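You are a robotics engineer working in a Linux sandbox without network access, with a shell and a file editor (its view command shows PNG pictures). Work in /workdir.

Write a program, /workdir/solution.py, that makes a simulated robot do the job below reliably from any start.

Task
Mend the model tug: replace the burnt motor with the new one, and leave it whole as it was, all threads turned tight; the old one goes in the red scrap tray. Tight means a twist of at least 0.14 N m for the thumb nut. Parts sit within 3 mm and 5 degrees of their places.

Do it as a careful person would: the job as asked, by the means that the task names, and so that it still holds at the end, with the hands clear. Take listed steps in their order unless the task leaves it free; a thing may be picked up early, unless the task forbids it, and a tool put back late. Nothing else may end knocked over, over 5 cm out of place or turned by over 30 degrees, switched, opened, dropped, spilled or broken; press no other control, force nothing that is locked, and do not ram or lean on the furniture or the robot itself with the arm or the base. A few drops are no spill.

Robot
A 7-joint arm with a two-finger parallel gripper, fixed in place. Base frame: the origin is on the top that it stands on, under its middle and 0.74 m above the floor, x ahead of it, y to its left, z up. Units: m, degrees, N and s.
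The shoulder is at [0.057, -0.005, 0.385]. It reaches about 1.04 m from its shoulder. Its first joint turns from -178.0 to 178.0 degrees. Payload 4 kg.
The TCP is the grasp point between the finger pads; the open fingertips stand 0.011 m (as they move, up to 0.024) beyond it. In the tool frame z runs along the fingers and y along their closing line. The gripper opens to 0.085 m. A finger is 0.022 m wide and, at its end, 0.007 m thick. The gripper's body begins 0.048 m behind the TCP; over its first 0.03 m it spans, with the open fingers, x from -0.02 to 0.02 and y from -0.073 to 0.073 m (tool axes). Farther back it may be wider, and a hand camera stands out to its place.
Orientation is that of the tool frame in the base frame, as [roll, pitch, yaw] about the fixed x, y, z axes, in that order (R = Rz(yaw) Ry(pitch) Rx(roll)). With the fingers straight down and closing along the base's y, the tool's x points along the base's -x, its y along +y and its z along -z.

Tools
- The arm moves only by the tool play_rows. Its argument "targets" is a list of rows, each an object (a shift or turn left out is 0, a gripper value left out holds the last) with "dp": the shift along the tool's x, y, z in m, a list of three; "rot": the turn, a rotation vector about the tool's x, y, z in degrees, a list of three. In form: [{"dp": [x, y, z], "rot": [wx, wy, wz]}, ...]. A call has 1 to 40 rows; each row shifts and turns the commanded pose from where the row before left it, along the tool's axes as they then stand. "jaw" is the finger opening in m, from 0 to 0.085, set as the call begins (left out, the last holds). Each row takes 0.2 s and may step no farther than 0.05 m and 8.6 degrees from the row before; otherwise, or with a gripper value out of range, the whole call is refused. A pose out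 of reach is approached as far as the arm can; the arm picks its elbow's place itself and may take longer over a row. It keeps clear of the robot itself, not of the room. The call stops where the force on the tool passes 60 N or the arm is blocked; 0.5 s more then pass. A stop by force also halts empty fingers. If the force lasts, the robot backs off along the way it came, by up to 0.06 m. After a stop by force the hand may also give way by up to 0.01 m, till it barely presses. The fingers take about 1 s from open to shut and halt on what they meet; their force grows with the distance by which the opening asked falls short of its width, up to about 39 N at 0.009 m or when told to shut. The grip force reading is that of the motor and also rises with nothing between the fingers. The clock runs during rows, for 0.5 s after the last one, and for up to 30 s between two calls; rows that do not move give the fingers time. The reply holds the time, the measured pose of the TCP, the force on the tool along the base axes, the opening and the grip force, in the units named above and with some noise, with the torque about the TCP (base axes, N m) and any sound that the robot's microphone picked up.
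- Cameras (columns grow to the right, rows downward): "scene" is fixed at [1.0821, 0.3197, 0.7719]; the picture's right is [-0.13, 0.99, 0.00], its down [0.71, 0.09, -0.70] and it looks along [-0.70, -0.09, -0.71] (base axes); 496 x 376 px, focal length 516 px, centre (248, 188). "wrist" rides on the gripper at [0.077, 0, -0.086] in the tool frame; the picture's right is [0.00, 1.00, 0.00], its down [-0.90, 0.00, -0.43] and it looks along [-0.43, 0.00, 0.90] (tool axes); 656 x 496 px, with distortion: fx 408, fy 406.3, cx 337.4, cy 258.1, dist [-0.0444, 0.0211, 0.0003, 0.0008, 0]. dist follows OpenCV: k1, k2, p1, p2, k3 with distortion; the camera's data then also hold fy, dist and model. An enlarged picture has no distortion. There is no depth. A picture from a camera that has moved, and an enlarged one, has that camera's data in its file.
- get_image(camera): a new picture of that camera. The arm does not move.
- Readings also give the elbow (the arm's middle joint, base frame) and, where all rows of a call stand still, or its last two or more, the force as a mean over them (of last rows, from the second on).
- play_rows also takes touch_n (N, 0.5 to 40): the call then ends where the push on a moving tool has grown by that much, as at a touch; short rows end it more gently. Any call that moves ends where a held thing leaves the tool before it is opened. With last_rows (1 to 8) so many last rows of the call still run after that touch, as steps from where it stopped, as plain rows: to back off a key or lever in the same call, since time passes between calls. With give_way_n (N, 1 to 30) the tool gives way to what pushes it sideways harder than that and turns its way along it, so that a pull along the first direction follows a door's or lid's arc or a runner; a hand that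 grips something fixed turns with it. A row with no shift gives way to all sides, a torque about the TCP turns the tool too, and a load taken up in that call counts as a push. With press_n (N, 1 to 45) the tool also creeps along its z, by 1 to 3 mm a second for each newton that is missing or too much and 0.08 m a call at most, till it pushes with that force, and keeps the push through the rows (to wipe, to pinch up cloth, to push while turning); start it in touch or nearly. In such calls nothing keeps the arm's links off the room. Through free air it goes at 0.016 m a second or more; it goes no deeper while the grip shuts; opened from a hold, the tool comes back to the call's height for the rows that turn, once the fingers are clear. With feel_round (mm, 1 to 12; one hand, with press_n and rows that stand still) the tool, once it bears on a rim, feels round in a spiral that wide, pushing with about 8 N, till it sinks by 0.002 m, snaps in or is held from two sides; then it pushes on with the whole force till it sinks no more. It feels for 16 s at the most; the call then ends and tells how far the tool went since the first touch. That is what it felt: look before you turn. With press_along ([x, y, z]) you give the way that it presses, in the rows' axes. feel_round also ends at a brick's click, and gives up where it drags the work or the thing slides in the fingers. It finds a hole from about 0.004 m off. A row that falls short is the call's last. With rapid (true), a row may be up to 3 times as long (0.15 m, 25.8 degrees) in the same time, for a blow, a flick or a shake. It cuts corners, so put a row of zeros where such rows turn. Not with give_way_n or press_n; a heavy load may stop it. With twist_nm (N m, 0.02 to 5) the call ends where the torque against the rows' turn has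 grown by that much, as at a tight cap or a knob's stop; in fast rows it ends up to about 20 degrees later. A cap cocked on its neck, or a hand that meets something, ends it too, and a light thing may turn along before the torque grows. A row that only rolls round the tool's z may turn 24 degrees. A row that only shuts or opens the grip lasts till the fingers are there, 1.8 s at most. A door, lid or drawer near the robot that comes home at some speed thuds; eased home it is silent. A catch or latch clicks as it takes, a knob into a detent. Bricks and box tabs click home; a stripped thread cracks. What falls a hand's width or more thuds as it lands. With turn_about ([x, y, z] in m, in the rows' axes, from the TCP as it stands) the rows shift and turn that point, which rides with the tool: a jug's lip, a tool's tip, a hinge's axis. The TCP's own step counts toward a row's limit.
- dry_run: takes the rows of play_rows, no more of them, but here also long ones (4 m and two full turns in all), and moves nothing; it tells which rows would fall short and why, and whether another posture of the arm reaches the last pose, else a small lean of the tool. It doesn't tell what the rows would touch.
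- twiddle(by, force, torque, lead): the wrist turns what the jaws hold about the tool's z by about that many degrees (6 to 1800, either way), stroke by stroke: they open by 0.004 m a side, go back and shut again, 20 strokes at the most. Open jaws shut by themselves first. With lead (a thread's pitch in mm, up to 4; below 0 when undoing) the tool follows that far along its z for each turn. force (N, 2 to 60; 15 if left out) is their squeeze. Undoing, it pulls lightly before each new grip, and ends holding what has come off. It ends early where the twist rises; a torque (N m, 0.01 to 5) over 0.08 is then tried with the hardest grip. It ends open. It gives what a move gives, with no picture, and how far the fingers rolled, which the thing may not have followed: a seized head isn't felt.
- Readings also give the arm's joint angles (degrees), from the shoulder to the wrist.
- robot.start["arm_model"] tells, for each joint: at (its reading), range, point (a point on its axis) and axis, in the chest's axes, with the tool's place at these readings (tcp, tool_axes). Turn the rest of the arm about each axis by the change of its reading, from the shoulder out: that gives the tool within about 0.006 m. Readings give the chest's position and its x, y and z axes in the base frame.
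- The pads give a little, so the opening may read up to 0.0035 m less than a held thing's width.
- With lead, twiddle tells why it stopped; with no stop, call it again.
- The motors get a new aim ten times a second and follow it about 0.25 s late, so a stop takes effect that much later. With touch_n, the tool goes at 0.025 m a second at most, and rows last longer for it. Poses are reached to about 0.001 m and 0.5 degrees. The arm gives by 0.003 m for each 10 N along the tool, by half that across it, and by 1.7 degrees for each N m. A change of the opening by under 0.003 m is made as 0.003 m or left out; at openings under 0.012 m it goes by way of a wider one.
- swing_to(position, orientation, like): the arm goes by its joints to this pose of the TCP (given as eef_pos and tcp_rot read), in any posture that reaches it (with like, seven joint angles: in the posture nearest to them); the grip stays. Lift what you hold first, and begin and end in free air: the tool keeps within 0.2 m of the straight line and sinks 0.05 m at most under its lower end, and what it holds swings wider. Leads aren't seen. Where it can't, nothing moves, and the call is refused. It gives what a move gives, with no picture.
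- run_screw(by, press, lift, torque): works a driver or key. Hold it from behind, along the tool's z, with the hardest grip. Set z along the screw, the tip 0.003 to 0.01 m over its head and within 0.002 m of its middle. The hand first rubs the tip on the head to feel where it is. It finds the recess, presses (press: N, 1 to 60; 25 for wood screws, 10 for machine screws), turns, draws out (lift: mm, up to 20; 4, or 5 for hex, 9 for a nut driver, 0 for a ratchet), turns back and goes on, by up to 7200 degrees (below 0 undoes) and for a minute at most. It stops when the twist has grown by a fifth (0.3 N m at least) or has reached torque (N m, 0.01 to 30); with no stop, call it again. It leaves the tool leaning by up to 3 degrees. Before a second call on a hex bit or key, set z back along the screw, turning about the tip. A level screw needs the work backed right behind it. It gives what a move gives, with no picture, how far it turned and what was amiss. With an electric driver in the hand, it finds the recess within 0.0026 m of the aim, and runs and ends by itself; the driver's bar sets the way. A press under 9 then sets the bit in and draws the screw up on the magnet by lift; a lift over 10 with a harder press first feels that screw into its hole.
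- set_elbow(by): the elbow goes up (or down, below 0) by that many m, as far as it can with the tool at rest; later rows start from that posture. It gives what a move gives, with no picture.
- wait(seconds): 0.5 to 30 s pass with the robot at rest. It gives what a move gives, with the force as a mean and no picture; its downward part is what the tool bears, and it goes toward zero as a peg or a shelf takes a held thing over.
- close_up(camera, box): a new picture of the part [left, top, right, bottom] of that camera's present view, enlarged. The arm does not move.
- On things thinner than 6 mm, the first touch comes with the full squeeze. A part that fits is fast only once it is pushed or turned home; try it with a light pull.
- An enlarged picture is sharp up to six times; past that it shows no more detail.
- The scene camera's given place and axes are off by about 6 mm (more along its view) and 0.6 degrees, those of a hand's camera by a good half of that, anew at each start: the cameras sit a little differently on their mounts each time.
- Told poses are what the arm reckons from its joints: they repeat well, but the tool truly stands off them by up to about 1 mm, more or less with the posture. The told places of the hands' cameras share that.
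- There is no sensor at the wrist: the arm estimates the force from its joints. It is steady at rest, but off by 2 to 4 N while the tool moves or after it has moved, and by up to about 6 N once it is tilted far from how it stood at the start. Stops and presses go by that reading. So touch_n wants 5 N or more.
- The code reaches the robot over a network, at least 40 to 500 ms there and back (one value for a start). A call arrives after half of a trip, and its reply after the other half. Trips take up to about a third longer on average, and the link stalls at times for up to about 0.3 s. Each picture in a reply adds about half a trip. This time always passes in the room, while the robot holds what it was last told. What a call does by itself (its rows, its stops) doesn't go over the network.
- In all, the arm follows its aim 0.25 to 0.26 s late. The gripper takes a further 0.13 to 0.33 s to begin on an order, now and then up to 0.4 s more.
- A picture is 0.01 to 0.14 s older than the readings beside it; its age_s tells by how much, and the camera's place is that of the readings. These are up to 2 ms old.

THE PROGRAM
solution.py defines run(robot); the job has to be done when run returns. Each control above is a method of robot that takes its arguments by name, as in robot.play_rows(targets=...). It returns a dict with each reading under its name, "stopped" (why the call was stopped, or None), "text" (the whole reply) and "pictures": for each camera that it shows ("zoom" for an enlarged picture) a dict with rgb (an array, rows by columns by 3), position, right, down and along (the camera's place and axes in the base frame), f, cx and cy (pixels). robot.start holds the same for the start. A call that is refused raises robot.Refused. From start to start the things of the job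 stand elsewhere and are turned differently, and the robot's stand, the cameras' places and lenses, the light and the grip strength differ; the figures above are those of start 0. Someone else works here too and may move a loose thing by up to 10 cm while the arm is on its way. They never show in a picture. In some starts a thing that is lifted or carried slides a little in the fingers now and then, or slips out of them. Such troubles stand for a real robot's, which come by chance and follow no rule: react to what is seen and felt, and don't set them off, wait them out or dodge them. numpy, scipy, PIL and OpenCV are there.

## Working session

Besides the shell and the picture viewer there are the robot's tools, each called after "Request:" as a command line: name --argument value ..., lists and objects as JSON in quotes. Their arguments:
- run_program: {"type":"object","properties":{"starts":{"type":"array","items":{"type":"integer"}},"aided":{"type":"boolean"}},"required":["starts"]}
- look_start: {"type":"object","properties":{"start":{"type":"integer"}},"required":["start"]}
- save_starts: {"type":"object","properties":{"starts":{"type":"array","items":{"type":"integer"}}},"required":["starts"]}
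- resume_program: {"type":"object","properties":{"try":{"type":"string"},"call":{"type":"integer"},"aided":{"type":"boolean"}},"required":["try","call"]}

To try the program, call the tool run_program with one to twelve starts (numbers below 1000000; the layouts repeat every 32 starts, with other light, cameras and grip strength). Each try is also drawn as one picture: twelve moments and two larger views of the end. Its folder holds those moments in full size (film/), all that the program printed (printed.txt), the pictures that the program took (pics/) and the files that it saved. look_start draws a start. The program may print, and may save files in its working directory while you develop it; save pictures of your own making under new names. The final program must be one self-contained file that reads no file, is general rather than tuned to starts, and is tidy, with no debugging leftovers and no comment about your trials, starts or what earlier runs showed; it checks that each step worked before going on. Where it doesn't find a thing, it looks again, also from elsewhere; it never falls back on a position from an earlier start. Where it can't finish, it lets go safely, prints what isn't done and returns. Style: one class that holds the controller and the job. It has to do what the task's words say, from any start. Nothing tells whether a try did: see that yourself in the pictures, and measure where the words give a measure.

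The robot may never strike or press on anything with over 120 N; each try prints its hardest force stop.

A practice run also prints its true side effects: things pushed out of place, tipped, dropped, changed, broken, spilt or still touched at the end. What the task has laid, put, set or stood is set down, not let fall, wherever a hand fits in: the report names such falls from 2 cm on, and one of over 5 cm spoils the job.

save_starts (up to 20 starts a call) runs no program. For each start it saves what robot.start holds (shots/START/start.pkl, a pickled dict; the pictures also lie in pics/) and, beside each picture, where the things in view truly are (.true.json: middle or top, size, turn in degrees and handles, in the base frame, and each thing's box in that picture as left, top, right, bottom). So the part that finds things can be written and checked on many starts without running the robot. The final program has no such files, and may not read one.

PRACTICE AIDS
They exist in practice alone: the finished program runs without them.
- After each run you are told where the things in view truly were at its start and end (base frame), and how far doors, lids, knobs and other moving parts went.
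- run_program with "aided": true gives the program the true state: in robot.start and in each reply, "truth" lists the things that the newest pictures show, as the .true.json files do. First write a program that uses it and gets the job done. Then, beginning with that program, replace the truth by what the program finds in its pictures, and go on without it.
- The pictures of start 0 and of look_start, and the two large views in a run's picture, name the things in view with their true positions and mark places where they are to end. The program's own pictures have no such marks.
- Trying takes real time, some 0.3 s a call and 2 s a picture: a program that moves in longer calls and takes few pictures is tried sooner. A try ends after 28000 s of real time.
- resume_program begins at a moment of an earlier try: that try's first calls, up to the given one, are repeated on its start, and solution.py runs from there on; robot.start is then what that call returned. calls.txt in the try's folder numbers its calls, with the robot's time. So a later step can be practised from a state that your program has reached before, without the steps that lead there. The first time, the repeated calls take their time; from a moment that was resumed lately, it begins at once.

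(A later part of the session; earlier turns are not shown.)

```bash
cd /workdir && cat src/a_geometry.py src/b_models.py
```

```text
"""Replaces the burnt motor of the model tug and closes the tug again.

Every thing is modelled as a few convex prisms.  The same models serve to find
and measure things in the pictures and to plan grips that touch nothing else.
Poses are 4 x 4 matrices in metres; the shapes are written down in millimetres.
"""
from functools import cache
from itertools import product
from types import SimpleNamespace

import cv2
import numpy as np
from scipy.optimize import least_squares
from scipy.spatial.transform import Rotation

MM = 0.001

# For each tint: log(red / green) and log(blue / green) against the mat's, their tolerance, the range of
# log brightness against the mat's, and the way in RGB in which it stands out from what is around it.
TINTS = {
    "mat": (0.0, 0.0, 0.10, -1.2, 0.8, (0, 0, 0)),
    "white": (0.29, 0.07, 0.11, -0.75, 3.0, (1, 1, 2)),
    "dark": (0.35, 0.06, 0.16, -5.0, -0.35, (-1, -1, -1)),
    "wood": (0.47, -0.13, 0.13, -1.2, 0.8, (0, 0, 0)),
    "brown": (0.62, -0.03, 0.16, -1.8, 0.4, (0, 0, 0)),
    "brass": (0.46, -0.54, 0.19, -1.3, 3.0, (1, 0, -1)),
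    "knurl": (0.40, -0.54, 0.35, -2.5, 3.0, (0, 0, 0)),
    "blue": (-0.10, 0.45, 0.17, -1.5, 1.0, (-1, 0, 1)),
    "red": (0.90, 0.09, 0.22, -1.8, 0.6, (1, -1, 0)),
}


# ---------------------------------------------------------------- poses

def pose(x=0.0, y=0.0, z=0.0, roll=0.0, pitch=0.0, yaw=0.0):
    result = np.eye(4)
    result[:3, :3] = Rotation.from_euler("xyz", [roll, pitch, yaw], degrees=True).as_matrix()
    result[:3, 3] = x, y, z
    return result


def nudge(step):
    """Pose from a shift (m) and a rotation vector (rad)."""
    result = np.eye(4)
    result[:3, :3] = cv2.Rodrigues(np.array(step[3:], float))[0]
    result[:3, 3] = step[:3]
    return result


def inverse(at):
    result = np.eye(4)
    result[:3, :3] = at[:3, :3].T
    result[:3, 3] = -at[:3, :3].T @ at[:3, 3]
    return result


def carry(at, points):
    return points @ at[:3, :3].T + at[:3, 3]


def shifted(at, shift):
    result = at.copy()
    result[:3, 3] += shift
    return result


def raised(at, height):
    return shifted(at, (0, 0, height))


def at_height(at, height):
    return raised(at, height - at[2, 3])


def turned(at, angle):
    """The pose turned on the spot about the vertical."""
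    return shifted(pose(yaw=angle) @ shifted(at, -at[:3, 3]), at[:3, 3])


def lean(at):
    """Angle of a pose's z axis from straight up."""
    return np.degrees(np.arccos(np.clip(at[2, 2], -1, 1)))


def distance(a, b):
    return np.linalg.norm(a[:3, 3] - b[:3, 3])


def turn_between(a, b):
    return np.degrees(Rotation.from_matrix(a[:3, :3].T @ b[:3, :3]).magnitude())


def wrap(angle):
    return (angle + 180.0) % 360.0 - 180.0


def unit(vectors):
    return vectors / (np.linalg.norm(vectors, axis=-1, keepdims=True) + 1e-12)


def best(guesses):
    """The best of some (likeness, pose) pairs."""
    return max(guesses, key=lambda guess: guess[0], default=(0.0, None))


# ---------------------------------------------------------------- solids

def prism(outline, low, high, tint=None, sides=None, at=np.eye(4), seen=True):
    """Convex outline (counter-clockwise, mm) drawn out along z.

    tint is the colour of the two ends and sides that of the wall ("" where it
    mirrors its surroundings).  Unless seen, its edges are not looked for.
    """
    outline = np.array(outline, float) * MM
    count = len(outline)
    rings = [carry(at, np.c_[outline, np.full(count, z * MM)]) for z in (low, high)]
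    up = at[:3, 2]
    walls = unit(np.cross(np.roll(rings[0], -1, 0) - rings[0], up))
    faces = [(np.array([rings[0][i - 1], rings[0][i], rings[1][i], rings[1][i - 1]]), walls[i - 1],
              tint if sides is None else sides) for i in range(count)]
    bottom, top = (rings[0], -up, tint), (rings[1], up, tint)
    edges = []
    for i in range(count):
        edges += [(rings[0][i - 1], rings[0][i], faces[i], bottom), (rings[1][i - 1], rings[1][i], faces[i], top),
                  (rings[0][i - 1], rings[1][i - 1], faces[i], faces[i - 1])]
    return SimpleNamespace(edges=edges, faces=faces + [bottom, top], seen=seen, corners=np.vstack(rings))


def box(x0, x1, y0, y1, z0, z1, *args, **options):
    (x0, x1), (y0, y1) = sorted((x0, x1)), sorted((y0, y1))
    return prism([(x0, y0), (x1, y0), (x1, y1), (x0, y1)], z0, z1, *args, **options)


def circle(radius, x=0.0, y=0.0, corners=24):
    angles = np.arange(corners) * 2 * np.pi / corners
    return np.c_[x + radius * np.cos(angles), y + radius * np.sin(angles)]


def rod(a, b, radius, tint):
    a, b = np.array(a, float), np.array(b, float)
    at = pose(*a * MM, 0, 90, np.degrees(np.arctan2(b[1] - a[1], b[0] - a[0])))
    solid = prism(circle(radius, corners=14), 0, np.linalg.norm(b - a), tint, at=at)
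    solid.edges = solid.edges[2::3]
    return solid


def spread(corners, normal, spacing):
    """Points that cover a convex face evenly."""
    middle = corners.mean(0)
    u = unit(corners[1] - corners[0])
    axes = np.array([u, np.cross(normal, u)])
    flat = (corners - middle) @ axes.T
    lines = []
    for low, high in zip(flat.min(0), flat.max(0)):
        count = max(1, round((high - low) / spacing))
        lines.append(low + (np.arange(count) + 0.5) * (high - low) / count)
    grid = np.array(list(product(*lines)))
    inside = [cv2.pointPolygonTest(flat.astype(np.float32), tuple(p), False) >= 0 for p in grid]
    return middle + grid[inside] @ axes


def shape(solids, spacing):
    """Gathers solids into planes, points along their edges and points on their skin."""
    planes, first, rim, skin, outer = [], [], [], [], []
    for solid in solids:
        first.append(len(planes))
        planes += [np.r_[normal, -normal @ corners[0]] for corners, normal, _ in solid.faces]
        outer.append(solid.corners)
        for a, b, left, right in solid.edges:
            length = np.linalg.norm(b - a)
            count = max(1, round(length / (spacing * MM)))
            points = a + np.outer((np.arange(count) + 0.5) / count, b - a)
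            outer.append(points)
            if solid.seen:
                weight = min(1.0, length / (spacing * MM))
                keys = [TINTS[face[2]][5] if face[2] else (0, 0, 0) for face in (left, right)]
                rim += [np.r_[p, unit(b - a), left[1], right[1], weight, keys[0], keys[1]] for p in points]
        for corners, normal, tint in solid.faces:
            if tint:
                skin += [(p, normal, tint) for p in spread(corners, normal, 2 * spacing * MM)]
    rim = np.array(rim).reshape(-1, 19)
    outer = np.vstack(outer)
    return SimpleNamespace(
        planes=np.array(planes), first=np.array(first), outer=outer,
        low=outer.min(0), high=outer.max(0), corners=[solid.corners for solid in solids],
        rim=rim[:, :3], along=rim[:, 3:6], left=rim[:, 6:9], right=rim[:, 9:12], weight=rim[:, 12],
        left_key=rim[:, 13:16], right_key=rim[:, 16:19],
        sharp=(rim[:, 6:9] * rim[:, 9:12]).sum(1) < 0.85,
        skin=np.array([s[0] for s in skin]).reshape(-1, 3),
        outward=np.array([s[1] for s in skin]).reshape(-1, 3),
        tints=np.array([list(TINTS).index(s[2]) for s in skin], int))


def clearance(points, form, at):
    """Rough distance of each point from a shape; below zero inside it."""
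    heights = carry(inverse(at), points) @ form.planes[:, :3].T + form.planes[:, 3]
    return np.maximum.reduceat(heights, form.first, 1).min(1)


def hidden(points, eye, form, at, swell):
    """Tells for each point whether a shape, swollen by so much, hides it from the eye."""
    back = inverse(at)
    near = carry(back, points) @ form.planes[:, :3].T + form.planes[:, 3] - swell
    far = form.planes[:, :3] @ carry(back, eye) + form.planes[:, 3] - swell
    cross = near / np.where(near == far, 1e-12, near - far)
    enter = np.where(near > 0, np.where(far < 0, cross, 2.0), 0.0)
    leave = np.where((near <= 0) & (far > 0), cross, 1.0)
    return (np.maximum.reduceat(enter, form.first, 1)
            < np.minimum.reduceat(leave, form.first, 1)).any(1)


def gap(form, at, other, other_at, limit):
    """Rough distance between two shapes, where it is less than limit."""
    for a, a_at, b, b_at in ((form, at, other, other_at), (other, other_at, form, at)):
        points = carry(inverse(b_at) @ a_at, a.outer)
        near = points[((points > b.low - limit) & (points < b.high + limit)).all(1)]
        if len(near):
            limit = min(limit, clearance(near, b, np.eye(4)).min())
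            if limit <= 0:
                break
    return limit


def resting(form, at, level):
    """The pose moved up or down till the shape's lowest point is at a level."""
    return raised(at, level - carry(at, form.outer)[:, 2].min())


# ---------------------------------------------------------------- the things

MAT_TOP, DECK_TOP, TRAY_FLOOR = 0.010, 0.072, 0.014
STUDS = {"fore nut": (40, 13), "aft nut": (-40, -13)}
SIGNS = list(product((1, -1), repeat=2))
ALONG_X = pose(roll=90, yaw=90)


def hull_solids():
    """The hull on its stand; the origin is on the table under the motor, x points to the bow."""
    port = [(-145, 12), (-135, 32), (-110, 46), (-60, 53), (30, 53), (80, 43), (120, 24), (145, 3)]
    deck = [(x, -y) for x, y in port] + port[::-1]
    plain = {"seen": False}
    return ([prism(deck, 45, 71.9, "wood", "", **plain), prism(np.multiply(deck, 0.8), 20, 45, **plain),
             box(-88, 88, -42, 42, 10, 22, **plain), box(-59.4, 59.4, -25, 25, 72, 75, "white", ""),
             box(20.4, 23.4, -8, 8, 75, 87.5, **plain), box(-34, -21, -7, 7, 75, 79, **plain)]
            + [rod((*a, 72.1), (*b, 72.1), 1.9, "dark") for a, b in zip(deck, deck[1:] + deck[:1])]
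            + [box(52 * s, 60 * s, 18 * t, 25.5 * t, 75, 82, **plain) for s, t in SIGNS]
            + [box(13 * s, 19 * s, 12.5 * t, 16.4 * t, 75, 86.5, **plain) for s, t in SIGNS]
            + [prism(circle(3, x, y, 8), 75, 114, **plain) for x, y in STUDS.values()]
            + [prism(circle(3, x, y, 8), 72, 85, **plain) for x, y in ((113, 0), (-112, 16), (-112, -16))])


def deckhouse_solids(at=np.eye(4)):
    return [box(-63.4, 63.4, -28.9, 28.9, -25.5, 25, "white", at=at),
            prism(circle(9, -30, 0, 16), 25, 34.5, at=at), box(20, 48, -14, 14, 25, 32, at=at, seen=False)]


def wheelhouse_solids(at=np.eye(4)):
    return [box(-22.8, 22.8, -21.8, 21.8, 14.5, 17.2, "white", "", at=at),
            box(-19.5, 19.5, -19.5, 19.5, -17.5, 14.5, "brown", at=at),
            prism(circle(2.5, 8, 0, 8), 17.2, 22.5, at=at, seen=False)]


def funnel_solids(at=np.eye(4)):
    return [prism(circle(13.4), -20, 12.2, "", "brass", at=at), prism(circle(13.7), 12.2, 20, "", "dark", at=at),
            prism(circle(11.3), 0, 20.1, at=at)]


def motor_solids(cap, can, flats):
    section = np.delete(np.clip(circle(11.85), (-12, -9.8), (12, 9.8)), [5, 6, 7, 17, 18, 19], 0)
    return [prism(section, -20, 12.1, can, at=ALONG_X), prism(section, 12.1, 20, cap, at=ALONG_X),
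            prism(circle(4.1, corners=14), -31, -24, "brass", at=ALONG_X),
            box(-19.9, 12, -6.1, 6.1, -9.9, 9.9, flats, "", seen=flats != can)]


def tray_solids():
    return [box(-57, 57, -42, 42, 10, 14, "red", seen=False),
            *[box(56 * s, 60 * s, -38, 38, 14, 32, "red") for s in (1, -1)],
            *[box(-53, 53, 41 * s, 45 * s, 14, 32, "red") for s in (1, -1)]]


def tip_reach(opening):
    """How far the fingertips stand beyond the TCP; they swing forward as they shut."""
    return np.sqrt(0.0575 ** 2 - (opening / 2 - 0.0057) ** 2) - 0.033


@cache
def hand_shapes(opening_mm):
    """The fingers alone and the whole hand with its camera, in the tool frame."""
    w, tip = opening_mm / 2, tip_reach(opening_mm * MM) / MM
    fingers = []
    for at in (ALONG_X, pose(yaw=180) @ ALONG_X):
        fingers += [box(w, w + 7.3, tip - 38, tip, -11, 11, at=at),
                    prism([(w + 2, tip - 45), (w + 17, tip - 45), (w + 16, tip - 26), (w + 13, tip - 18),
                           (w + 2, tip - 18)], -8, 8, at=at),
                    prism([(w, tip - 58), (w + 31, tip - 58), (w + 31, tip - 47), (w + 15, tip - 38),
                           (w, tip - 38)], -14, 14, at=at),
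                    prism([(6, -95), (52, -95), (w + 33, tip - 56), (w + 27, tip - 48), (w, tip - 50)],
                          -20, 20, at=at)]
    body = [box(-20, 20, -30, 30, -70, -48), box(-38, 38, -43, 43, -160, -70), box(60, 102, -22, 22, -122, -78),
            box(-55, 86, -45, 45, -165, -120), box(-56, -30, -30, 30, -127, -88),
            prism(circle(48, corners=8), -360, -165)]
    return shape(fingers, 8), shape(fingers + body, 8)


def part(solids, spacing, cue, twins=(np.eye(4),), rests=((0, 0),), pinches=()):
    """A thing with the tint to seek it by, the turns that leave it alike and the ways it can lie.

    A pinch is the closing line (axis of the thing), the width there, the point between
    the pads, how far the fingertips may reach past that point (all mm) and its cost.
    """
    return SimpleNamespace(form=shape(solids, spacing), cue=cue, pinches=pinches, twins=twins,
                           rests=[pose(0, 0, 0, *rest) for rest in rests])


def motor(cap, can, flats):
    return part(motor_solids(cap, can, flats), 2, cap, [pose(), pose(roll=180)],
                [(0, 0), (90, 0), (0, 90)],
                [(1, 24, (0, 0, 0), (5, 2), 0), (0, 51, (-5.5, 0, 0), (5,), 20), (2, 20, (0, 0, 0), (5, 2), 30)])


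ROUND = [pose(yaw=yaw) for yaw in range(0, 360, 15)]
EITHER_END = [pose(), pose(yaw=180)]
ANY_FACE = [(0, 0), (180, 0), (90, 0), (-90, 0), (0, 90), (0, -90)]
NUT = part([prism(circle(11), -2.7, 7, "brass", "knurl"), prism(circle(6.75, corners=20), -7, -2.6, "brass", "knurl"),
            prism(circle(3.85, corners=16), -7.1, 7.1)], 2, "brass", ROUND, [(0, 0), (180, 0), (90, 0)],
           [(1, 21, (0, 0, 2), (6, 3), 0), (2, 14, (0, 0, 0), (5,), 60)])
PARTS = {
    "hull": part(hull_solids(), 5, "wood"),
    "tray": part(tray_solids(), 4, "red", EITHER_END),
    "deckhouse": part(deckhouse_solids(), 4, "white", rests=ANY_FACE, pinches=[
        (1, 58, (0, 0, 13), (9,), 0), (1, 58, (42, 0, 0), (9,), 30), (1, 58, (-42, 0, 0), (9,), 30),
        (2, 51, (0, 15, 0), (9,), 30), (2, 51, (0, -15, 0), (9,), 30),
        (2, 51, (-52, 0, 0), (6,), 40), (2, 51, (56, 0, 0), (6,), 40)]),
    "wheelhouse": part(wheelhouse_solids(), 3, "brown", rests=ANY_FACE, pinches=[
        (1, 44, (0, 0, 10), (8,), 0), (0, 46, (0, 0, 10), (8,), 0), (2, 40, (0, 0, 2.5), (8,), 30)]),
    "funnel": part(funnel_solids(), 3, "brass", ROUND, [(0, 0), (180, 0), (90, 0)], [
        (1, 27, (0, 0, 4), (8, 4), 0), (1, 27, (0, 0, -6), (8, 4), 10)]),
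    "clamp": part([box(-50, 50, -22, 22, -3.95, 3.95, "blue"),
                   *[prism(circle(3.6, x, y, 16), -4.05, 4.05) for x, y in STUDS.values()]], 3, "blue",
                  EITHER_END, [(0, 0), (180, 0), (90, 0), (0, 90)], [
        (1, 44, (0, 0, 0), (2.5,), 0), (1, 44, (25, 0, 0), (2.5,), 25), (1, 44, (-25, 0, 0), (2.5,), 25),
        (2, 8, (0, 0, 0), (5,), 30)]),
    "fore nut": NUT,
    "aft nut": NUT,
    "burnt motor": motor("dark", "dark", "dark"),
    "new motor": motor("white", "", "white"),
}

# Where each part belongs, on what.
SEATS = {
    "deckhouse": ("hull", pose(z=0.0975)),
    "wheelhouse": ("deckhouse", pose(x=0.034, z=0.043)),
    "funnel": ("deckhouse", pose(x=-0.030, z=0.0455)),
    "clamp": ("hull", pose(z=0.099)),
    "burnt motor": ("hull", pose(z=0.085)),
    "new motor": ("hull", pose(z=0.085)),
    **{nut: ("hull", pose(x * MM, y * MM, 0.110)) for nut, (x, y) in STUDS.items()},
}


def whole_tug(spacing, *more):
    house = SEATS["deckhouse"][1]
    return shape(hull_solids() + deckhouse_solids(house) + wheelhouse_solids(house @ SEATS["wheelhouse"][1])
                 + funnel_solids(house @ SEATS["funnel"][1]) + list(more), spacing)
```

```bash
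cd /workdir && cat src/c_vision.py; cat dev/debug.py; cat dev/base.py; cat tools/build.sh
```

```text
# ---------------------------------------------------------------- pictures

def mat_colour(rgb):
    """Log colour of the green mat, by which all tints are judged."""
    logs = np.log(np.maximum(rgb[::4, ::4].reshape(-1, 3), 0) + 6)
    green = logs[(logs[:, 1] - logs[:, 0] > 0.18) & (logs[:, 1] > logs[:, 2]) & (logs[:, 1] > 3.8)]
    return np.median(green, 0) if len(green) > 0.03 * len(logs) else np.array([4.37, 4.67, 4.52])


def tint_likeness(view, colours):
    """How like each tint some colours are, from 0 to 1."""
    red, green, blue = np.moveaxis(np.log(colours + 6) - view.mat.astype(np.float32), -1, 0)
    return np.array([np.exp(-((red - green - r) ** 2 + (blue - green - b) ** 2) / (2 * wide ** 2))
                     * np.clip(0.5 + np.minimum(green - low, high - green) / 0.4, 0, 1)
                     for r, b, wide, low, high, _ in TINTS.values()])


def develop(picture, tool):
    """Turns a picture into a view: free of distortion, with the pose of its camera."""
    focal = np.array([picture["f"], picture.get("fy", picture["f"])])
    centre = np.array([picture["cx"], picture["cy"]]) - 0.5
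    rgb = picture["rgb"].astype(np.float32)
    if "dist" in picture:
        matrix = np.array([[focal[0], 0, centre[0]], [0, focal[1], centre[1]], [0, 0, 1]])
        maps = cv2.initUndistortRectifyMap(matrix, np.array(picture["dist"], float), None, matrix,
                                           rgb.shape[1::-1], cv2.CV_32FC1)
        rgb = cv2.remap(rgb, *maps, cv2.INTER_CUBIC, borderMode=cv2.BORDER_REPLICATE)
    told = np.eye(4)
    told[:3, :3] = Rotation.from_matrix(
        np.array([picture["right"], picture["down"], picture["along"]]).T).as_matrix()
    told[:3, 3] = picture["position"]
    return SimpleNamespace(rgb=cv2.GaussianBlur(np.clip(rgb, 0, 255), (0, 0), 0.7), focal=focal,
                           centre=centre, told=told, at=told, tool=tool, hand=[], mat=mat_colour(rgb), maps=None)


def project(view, points):
    local = carry(inverse(view.at), points)
    return local[..., :2] / np.maximum(local[..., 2:], 1e-3) * view.focal + view.centre


def in_frame(view, pixels, border=4):
    size = np.array(view.rgb.shape[1::-1])
    return ((pixels >= border) & (pixels < size - border)).all(-1)


def unblocked(view, points, form, at, others):
    """Tells which points of a shape are in the picture with nothing in front of them."""
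    eye = view.at[:3, 3]
    free = in_frame(view, project(view, points))
    for other, other_at, swell in [(form, at, -0.05 * MM)] + others:
        if free.any():
            free[free] = ~hidden(points[free], eye, other, other_at, swell)
    return free


def facing_edges(view, form, at):
    """Indices of the rim points of a shape that lie on an outline or a crease."""
    rays = unit(carry(inverse(at), view.at[:3, 3]) - form.rim)
    left, right = (rays * form.left).sum(1), (rays * form.right).sum(1)
    creased = form.sharp & (np.minimum(left, right) > 0.15)
    return np.flatnonzero(((left * right < 0) | creased) & (abs((rays * form.along).sum(1)) < 0.95))


def seen_edges(view, form, at, others):
    index = facing_edges(view, form, at)
    return index[unblocked(view, carry(at, form.rim[index]), form, at, others)]


def expected_edges(view, form, at, index):
    """Pixels of some rim points, the normals there and the change of colour along these."""
    points = carry(at, form.rim[index])
    pixels = project(view, points)
    normals = unit(project(view, points + MM * form.along[index] @ at[:3, :3].T) - pixels)[:, ::-1] * [1, -1]
    rays = carry(inverse(at), view.at[:3, 3]) - form.rim[index]
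    left, right = form.left[index], form.right[index]
    sees_left, sees_right = ((rays * face).sum(1, keepdims=True) > 0 for face in (left, right))
    both = sees_left & sees_right
    inward = np.where(both, left - right, -left - right) @ at[:3, :3].T
    key = form.left_key[index] * sees_left + form.right_key[index] * sees_right * np.where(both, -1, 1)
    side = ((project(view, points + MM * inward) - pixels) * normals).sum(1, keepdims=True)
    return pixels, normals, unit(key) * np.sign(side)


def match_edges(view, pixels, normals, keys, reach):
    """Looks across each expected edge for the real one: its offset in pixels and its strength."""
    steps = np.arange(-reach - 2, reach + 3)
    lines = pixels[:, None] + steps[:, None] * normals[:, None]
    sideways = normals[:, None, ::-1] * [1, -1]
    colours = sum(cv2.remap(view.rgb, (lines + k * sideways).astype(np.float32), None,
                            cv2.INTER_LINEAR, borderMode=cv2.BORDER_REPLICATE) for k in (-1.5, 0, 1.5)) / 3
    change = (colours[:, 2:] - colours[:, :-2]) / 2
    slope = np.linalg.norm(change, axis=2)
    before, here, after = slope[:, :-2], slope[:, 1:-1], slope[:, 2:]
    agrees = np.clip(1 + 4 * (unit(change[:, 1:-1]) * keys[:, None]).sum(2), 0.05, 1)
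    strength = here ** 2 / (here ** 2 + 16) * agrees * (here >= np.maximum(before, after))
    worth = strength * here / (here + 6) * np.exp(-0.5 * (steps[2:-2] / reach) ** 2)
    chosen = np.arange(len(pixels)), worth.argmax(1)
    before, here, after = before[chosen], here[chosen], after[chosen]
    fine = 0.5 * (before - after) / np.minimum(before - 2 * here + after, -1e-6)
    return steps[2:-2][chosen[1]] + np.clip(fine, -0.5, 0.5), strength[chosen]


def edge_equations(view, form, at, index, reach):
    """Misfit of a shape's edges (px), its weights, the points and the misfit's gradients there."""
    points = carry(at, form.rim[index])
    pixels, normals, keys = expected_edges(view, form, at, index)
    offset, strength = match_edges(view, pixels, normals, keys, reach)
    local = carry(inverse(view.at), points)
    across = normals * view.focal / local[:, 2:]
    gradient = np.c_[across, -(across * local[:, :2]).sum(1) / local[:, 2]] @ view.at[:3, :3].T
    weight = form.weight[index] * strength / (1 + (offset / (0.5 * reach)) ** 2) ** 2
    return offset, weight, points, gradient


def levers(points, gradient, frame):
    """How the misfits change with small shifts and turns along a frame's axes."""
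    return np.c_[gradient @ frame[:3, :3], np.cross(points - frame[:3, 3], gradient) @ frame[:3, :3]]


def fit(views, form, at, others, slack, reaches, axes=np.eye(4)):
    """Moves a shape till its edges lie on those in the views.

    slack tells how far it may be off along and about the axes (mm, degrees);
    reaches are the distances in pixels within which edges are sought, round by round.
    """
    firmness = 1 / (np.r_[np.multiply(slack[:3], MM), np.radians(slack[3:])] + 1e-7) ** 2
    moved = np.zeros(6)
    for reach in reaches:
        shown = [(view, seen_edges(view, form, at, others + view.hand)) for view in views]
        for _ in range(3):
            frame = axes.copy()
            frame[:3, 3] = at[:3, 3]
            matrix, pull = np.diag(firmness), -firmness * moved
            for view, index in shown:
                if len(index):
                    offset, weight, points, gradient = edge_equations(view, form, at, index, reach)
                    lever = levers(points, gradient, frame)
                    matrix += (lever.T * weight) @ lever
                    pull += (lever.T * weight) @ offset
            step = np.linalg.solve(matrix, pull)
            moved += step
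            at = frame @ nudge(step) @ inverse(frame) @ at
    return at


def seen_skin(view, form, at, others):
    rays = unit(carry(inverse(at), view.at[:3, 3]) - form.skin)
    index = np.flatnonzero((rays * form.outward).sum(1) > 0.25)
    return index[unblocked(view, carry(at, form.skin[index]), form, at, others)]


def likeness(view, form, at, others):
    """How well a shape at a pose explains a view (0 to 1), and what share of it is in sight."""
    edges = seen_edges(view, form, at, others + view.hand)
    skin = seen_skin(view, form, at, others + view.hand)
    if len(edges) < 12 or len(skin) < 3:
        return 0.0, 0.0
    offset, strength = match_edges(view, *expected_edges(view, form, at, edges), 3)
    grain = max(1.0, 0.3 * MM * view.focal[0] / distance(view.at, at))
    outline = np.average(strength * np.exp(-0.5 * (offset / grain) ** 2), weights=form.weight[edges])
    u, v = np.round(project(view, carry(at, form.skin[skin]))).astype(int).T
    colour = tint_likeness(view, view.rgb[v, u])[form.tints[skin], np.arange(len(skin))].mean()
    share = form.weight[edges].sum() / form.weight[facing_edges(view, form, at)].sum()
    return outline ** 0.65 * colour ** 0.35, share


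def search_maps(view):
    """Blurred maps of the tints and of edges in eight directions."""
    if view.maps is None:
        dx, dy = (cv2.Sobel(view.rgb, cv2.CV_32F, *order) / 8 for order in ((1, 0), (0, 1)))
        xx, xy, yy = (dx * dx).sum(2), (dx * dy).sum(2), (dy * dy).sum(2)
        angle, strength = np.arctan2(2 * xy, xx - yy), (xx + yy) / (xx + yy + 40)
        edges = [cv2.dilate(strength * np.clip(np.cos(angle - k * np.pi / 4), 0, 1) ** 2, np.ones((3, 3)))
                 for k in range(8)]
        view.maps = np.array([cv2.GaussianBlur(layer.astype(np.float32), (0, 0), 1.2)
                              for layer in [*tint_likeness(view, view.rgb), *edges]])
    return view.maps


def sweep(view, form, at, others, radius, stride=2.5):
    """Slides a shape over the level, by up to radius, to where it suits a view best: (worth, pose)."""
    edges = seen_edges(view, form, at, others + view.hand)
    skin = seen_skin(view, form, at, others + view.hand)
    if len(edges) < 12 or len(skin) < 3:
        return 0.0, at
    edges, skin = edges[::1 + len(edges) // 150], skin[::1 + len(skin) // 200]
    pixels, normals, _ = expected_edges(view, form, at, edges)
    directions = np.round(np.arctan2(normals[:, 1], normals[:, 0]) / (np.pi / 8)).astype(int) % 8
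    pixels = np.r_[pixels, project(view, carry(at, form.skin[skin]))]
    layers = np.r_[len(TINTS) + directions, form.tints[skin]]
    weights = np.r_[form.weight[edges] / form.weight[edges].sum(), np.full(len(skin), 0.6 / len(skin))]
    line = np.arange(-radius, radius, stride * distance(view.at, at) / view.focal[0])
    shifts = np.array([(x, y, 0) for x in line for y in line if x * x + y * y <= radius ** 2])
    slides = project(view, at[:3, 3] + shifts) - project(view, at[:3, 3])
    maps = search_maps(view)
    u, v = (np.clip(np.round(pixels[:, k] + slides[:, k, None]).astype(int), 0, maps.shape[2 - k] - 1)
            for k in (0, 1))
    worth = maps[layers, v, u] @ weights
    return worth.max(), shifted(at, shifts[worth.argmax()])


def on_level(view, pixel, height):
    ray = view.at[:3, :3] @ np.r_[(np.array(pixel) - view.centre) / view.focal, 1]
    return view.at[:3, 3] + ray * (height - view.at[2, 3]) / min(ray[2], -0.05)


def patches(view, tint, size, count, allowed=1.0):
    """The pixels at the hearts of the clearest patches of a tint, about size pixels across."""
    layer = search_maps(view)[list(TINTS).index(tint)]
    strength = (cv2.GaussianBlur(layer * allowed, (0, 0), max(1, size / 5))
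                - 0.6 * cv2.GaussianBlur(layer * allowed, (0, 0), min(size, 40)))
    found = []
    while len(found) < count and strength.max() > 0.04:
        found.append(cv2.minMaxLoc(strength)[3])
        cv2.circle(strength, found[-1], int(size) + 1, 0, -1)
    return found


def cover(view, shapes):
    """Mask of the pixels that some placed shapes take up."""
    mask = np.zeros(view.rgb.shape[:2], np.uint8)
    for form, at, _ in shapes:
        for corners in form.corners:
            pixels = np.clip(project(view, carry(at, corners)), -1e4, 1e4).astype(np.int32)
            cv2.fillConvexPoly(mask, cv2.convexHull(pixels), 1)
    return cv2.dilate(mask, np.ones((5, 5), np.uint8)) > 0


def find_tug(view):
    """The whole tug in a view from afar: (likeness, pose)."""
    form = whole_tug(8, box(-200, 200, -110, 110, 0, 10, "mat", seen=False))
    size = 0.03 * view.focal[0] / view.at[2, 3]
    guesses = []
    for pixel in patches(view, "wood", size, 4) + patches(view, "brass", size / 2, 2):
        x, y, _ = on_level(view, pixel, DECK_TOP)
        guesses += [sweep(view, form, pose(x, y, yaw=yaw), [], 0.12, 5) for yaw in range(0, 360, 12)]
    found = []
    for _, at in sorted(guesses, key=lambda guess: -guess[0])[:6]:
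        at = best(sweep(view, form, turned(at, yaw), [], 0.015) for yaw in range(-8, 9, 2))[1]
        at = fit([view], form, at, [], (8, 8, 4, 0, 0, 3), (5, 4, 3, 2))
        found.append((likeness(view, form, at, [])[0], at_height(at, 0)))
    return best(found)


def calibrate(views, at):
    """Finds how the hand camera sits on its mount, from views of the whole tug from several sides.

    Returns the camera's correction, the tug's pose and the misfit that is left (px).
    """
    def unpack(x):
        return nudge(x[:6] * [MM, MM, MM, 0.002, 0.002, 0.002]), at @ pose(x[6] * MM, x[7] * MM, yaw=x[8])

    def misfit(x):
        mount, placed = unpack(x)
        parts = [x[:6] * 0.5]
        for view, points, pixels, normals in sightings:
            view.at = view.told @ mount
            parts.append(((project(view, carry(placed, points)) - pixels) * normals).sum(1))
        return np.concatenate(parts)

    form, guess = whole_tug(4), np.zeros(9)
    for heights, radius in (((-7, -2.5, 2.5, 7), 0.014), ((-2, 0, 2), 0.005)):
        sightings = []
        for view in views:
            starts = [sweep(view, form, raised(unpack(guess)[1], z * MM), [], radius)[1] for z in heights]
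            fits = [fit([view], form, start, [], (5, 5, 5, 0.5, 0.5, 2), (8, 6, 4, 3, 2, 2)) for start in starts]
            seen = max(fits, key=lambda seen: likeness(view, form, seen, [])[0])
            index = seen_edges(view, form, seen, view.hand)
            sightings.append((view, form.rim[index], *expected_edges(view, form, seen, index)[:2]))
        guess = least_squares(misfit, guess).x
    return *unpack(guess), np.sqrt(np.mean(misfit(guess) ** 2))


# ======== DEV ONLY ========
import pickle, time, traceback
np.set_printoptions(precision=1, suppress=True, linewidth=200)
_F = open('detail.txt', 'w'); _LOG = []; _S = {}
def det(*a): print('%6.1f' % _S['m'].reply['t'], *a, file=_F, flush=True)
def _rel(at):
    m = _S['m']; b = np.eye(4) if m.board is None else m.board
    if at is None: return None
    d = inverse(b) @ at
    return '(%.1f %.1f %.1f|%.1f %.1f %.1f)' % (*d[:3, 3] * 1000, *Rotation.from_matrix(d[:3, :3]).as_euler('xyz', degrees=True))
def _fmt(x):
    if isinstance(x, np.ndarray) and x.shape == (4, 4): return _rel(x)
    if isinstance(x, SimpleNamespace): return 'grip w%.0f c%.0f' % (x.width * 1000, getattr(x, 'cost', 0)) if hasattr(x, 'width') else '#%d' % x.n if hasattr(x, 'n') else '.'
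    if isinstance(x, (float, np.floating)): return '%.4g' % x
    if isinstance(x, (tuple, list)): return '[' + ' '.join(str(_fmt(y)) for y in x[:4]) + ']'
    if isinstance(x, dict): return ''
    return x
_NAMES = {'tug deckhouse': ('deckhouse', (0, 0, -0.0045)), 'thumb nut': ('nut', (0, 0, 0)), 'blue motor clamp': ('clamp', (0, 0, 0)), 'new motor': ('new motor', (0.0055, 0, 0)), 'burnt motor': ('burnt motor', (0.0055, 0, 0)), 'tug hull': ('hull', (0, 0, -0.062))}
def _wrap(owner, name, extra=None):
    f = owner[name] if isinstance(owner, dict) else getattr(owner, name)
    def g(*a, **k):
        t = time.process_time(); b = a if isinstance(owner, dict) else a[1:]
        try: r = f(*a, **k)
        except BaseException as e:
            det(name, *map(_fmt, b), '!!', repr(e)[:150]); raise
        t = time.process_time() - t
        det(name, *map(_fmt, b), '->', _fmt(sorted(r, key=lambda g: -g[0])[:3] if name == 'seek' else r), extra(_S['m']) if extra else '', 'cpu%.0f' % t if t > 1.5 else ''); return r
    if isinstance(owner, dict): owner[name] = g
    else: setattr(owner, name, g)
_look = TugMender.look
def _look2(m, camera='wrist'):
    r = m.note(m.robot.get_image(camera=camera)); real = m.robot
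    m.robot = SimpleNamespace(get_image=lambda camera: r)
    try: v = _look(m, camera)
    finally: m.robot = real
    p = dict(r['pictures'][camera]); p['rgb'] = cv2.imencode('.png', p['rgb'])[1]; v.n = len(_LOG)
    _LOG.append(dict(tag='%.0f' % m.reply['t'], pic=p, p=m.tool[:3, 3], R=m.tool[:3, :3], o=m.opening, truth=r.get('truth'), things=m.things(), mount=m.mount, board=m.board, held=m.held))
    return v
TugMender.look = _look2
_note = TugMender.note
def _note2(m, r):
    _S['m'] = m; _note(m, r)
    if r.get('sound'): det('SOUND', r['sound'])
    if r.get('stopped') and 'as much as was asked' not in r['stopped']: det('STOP', r['stopped'][:120])
    if 'out of reach, approached as far as the arm can' in r: det('SHORT', r['out of reach, approached as far as the arm can'])
    return r
TugMender.note = _note2
_roll = TugMender.roll
def _roll2(m, angle, *a, **k):
    r = _roll(m, angle, *a, **k)
    if angle == 15: _S.setdefault('seq', []).append('%.1f:%.2f' % (m.opening * 1000, m.reply['moment'][2]))
    return r
TugMender.roll = _roll2
for n in ('track', 'track_held', 'seek', 'find_tug', 'calibrate'): _wrap(globals(), n)
for n in ('plan', 'pick', 'put', 'see_nut', 'unscrew', 'locate', 'bring', 'lift', 'take_up'): _wrap(TugMender, n)
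_wrap(TugMender, 'lower', lambda m: str(m.reply['wrist_force']))
_wrap(TugMender, 'tighten', lambda m: ' '.join(_S.pop('seq', [])))
_wrap(TugMender, 'travel', lambda m: 'j7 %.0f pred %.0f' % (m.joint, last_joint(m.tool)))
_reach = TugMender.reaches
def _reach2(m, tools):
    r = _reach(m, tools)
    if not r: det('unreachable', _fmt(tools))
    return r
TugMender.reaches = _reach2
def run(robot):
    m = TugMender(robot)
    try: (scenario(m) if 'scenario' in globals() else m.run())
    except Exception: traceback.print_exc(limit=-4)
    finally: pickle.dump(_LOG, open('log.pkl', 'wb')); print('t', m.reply['t'], 'pics', len(_LOG))
import sys, pickle, time, json, glob; sys.path.insert(0,'/workdir/dev')
import geo
for f in sorted(glob.glob('/workdir/src/[a-f]_*.py')): exec(compile(open(f).read(),f,'exec'))
np.set_printoptions(precision=2, suppress=True, linewidth=170)
NAMES={'tug hull':('hull',(0,0,-0.062)),'tug deckhouse':('deckhouse',(0,0,-0.0045)),'tug wheelhouse':('wheelhouse',(0,0,-0.0025)),'yellow funnel':('funnel',(0,0,0)),'thumb nut':('fore nut',(0,0,0)),"thumb nut'":('aft nut',(0,0,0)),'blue motor clamp':('clamp',(0,0,0)),'new motor':('new motor',(0.0055,0,0)),'burnt motor':('burnt motor',(0.0055,0,0)),'red scrap tray':('tray',(0,0,-0.021))}
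def truths(tr): return {m:pose(*tr[n]['centre'],yaw=tr[n]['yaw'])@pose(*off) for n,(m,off) in NAMES.items() if n in tr}
def mkview(l):
    T=np.eye(4); T[:3,:3]=l['R']; T[:3,3]=l['p']; v=develop(l['pic'],T)
    v.hand=[(hand_shapes(round(l['o']*1000))[0],T,0.0015)]; v.tag=l['tag']; v.truth=truths(l['truth']); v.o=l['o']
    return v
def draw(v,items,sc=2):
    im=cv2.resize(v.rgb[...,::-1].astype(np.uint8),None,fx=sc,fy=sc,interpolation=cv2.INTER_CUBIC)
    for form,at,others in items:
        i=seen_edges(v,form,at,others+v.hand)
        for p in project(v,carry(at,form.rim[i])): cv2.circle(im,tuple(np.round(((p+0.5)*sc-0.5)*16).astype(int)),12,(255,0,255),-1,16,4)
    return im
def montage(ims,n):
    h=max(i.shape[0] for i in ims); w=max(i.shape[1] for i in ims); o=[np.pad(i,((0,h-i.shape[0]),(0,w-i.shape[1]),(0,0))) for i in ims]
    while len(o)%n: o.append(o[0]*0)
    cv2.imwrite('/workdir/view/a.png',np.vstack([np.hstack(o[i:i+n]) for i in range(0,len(o),n)]))
def err(a,b):
    d=inverse(b)@a; return np.r_[d[:3,3]*1000,Rotation.from_matrix(d[:3,:3]).as_rotvec(degrees=True)]
#!/bin/sh
# build.sh [dev [scenario.py]]
cd /workdir && cat src/[a-f]_*.py > solution.py
if [ "$1" = dev ]; then cat dev/debug.py $2 >> solution.py; fi
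python -m py_compile solution.py && rm -rf __pycache__
```

```bash
cd /workdir && sed -n 298,350p src/f_robot.py
```

```text
    def put(self, name, parent, place):
        """Lines the held thing up, sets it down by feel, lets go and sees where it stands."""
        seated = parent == SEATS[name][0] and distance(place, SEATS[name][1]) < 0.01
        stations = np.multiply(STATIONS[name] if seated else (25,), MM)

        def tool(height):
            return raised(self.placed(parent, place), height) @ inverse(self.load[name])

        self.travel(tool(stations[0]))
        for height in stations:
            if self.lower(tool(height)[2, 3], (8, 8)) > 2 * MM:
                raise InterruptedError(f"the {name} met something on its way in")
            view = self.look()
            if parent and in_sight(view, parent, self.things()) > 0.2:
                self.follow(parent, view)
            if not self.follow_load(view) and seated:
                raise InterruptedError(f"the {name} can't be made out between the fingers")
            self.align(tool(height), 3 if seated else 1)
        floor = height_range(name, self.placed(parent, place))[0]
        drop = max(0.0, floor - lowest_tip(tool(0), self.width))
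        short = self.lower(tool(drop)[2, 3], (8, 20) if seated else (7, 7), 0.004)
        if short > (1.8 if seated else 5) * MM:
            self.bare &= np.linalg.norm(carry(self.board, CELLS) - tool(0)[:3, 3], axis=-1) > 0.05
            raise InterruptedError(f"the {name} stops {short / MM:.0f} mm short of its place")
        grip = SimpleNamespace(at=inverse(self.load[name]), width=self.width)
        self.let_go(self.opening_for(name, self.placed(parent, place), grip, drop + MM) or self.width + 0.008)
        self.relocate(name, self.placed(parent, place))
        top = max(height_range(other, self.world[other])[1] for other in self.group(name))
        self.move([raised(self.aim, max(0.035, top + 0.015 - lowest_tip(self.aim, self.width)))])
        view = self.look()
        if parent:
            self.follow(parent, view)
        for other in self.group(name):
            self.follow(other, view)

    def take_up(self, name):
        self.load = {other: inverse(self.tool) @ self.world.pop(other) for other in self.group(name)}
        self.held, self.width = name, self.opening

    def let_go(self, opening):
        self.world, self.held, self.load = self.things(), None, {}
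        self.set_jaw(min(opening, 0.085))

    # ------------------------------------------------------------ the nuts

    def over_nut(self, name, height, yaw):
        """The tool's pose for turning a nut that stands so high on its stud."""
        x, y, z = self.seat_of(name)[:3, 3]
        return pose(x, y, z + height - 2 * MM + tip_reach(NUT_WIDTH), roll=180, yaw=yaw)

    def see_nut(self, name):
        """Measures the hull anew, and how far up its stud a nut stands."""
        view = self.look()
```

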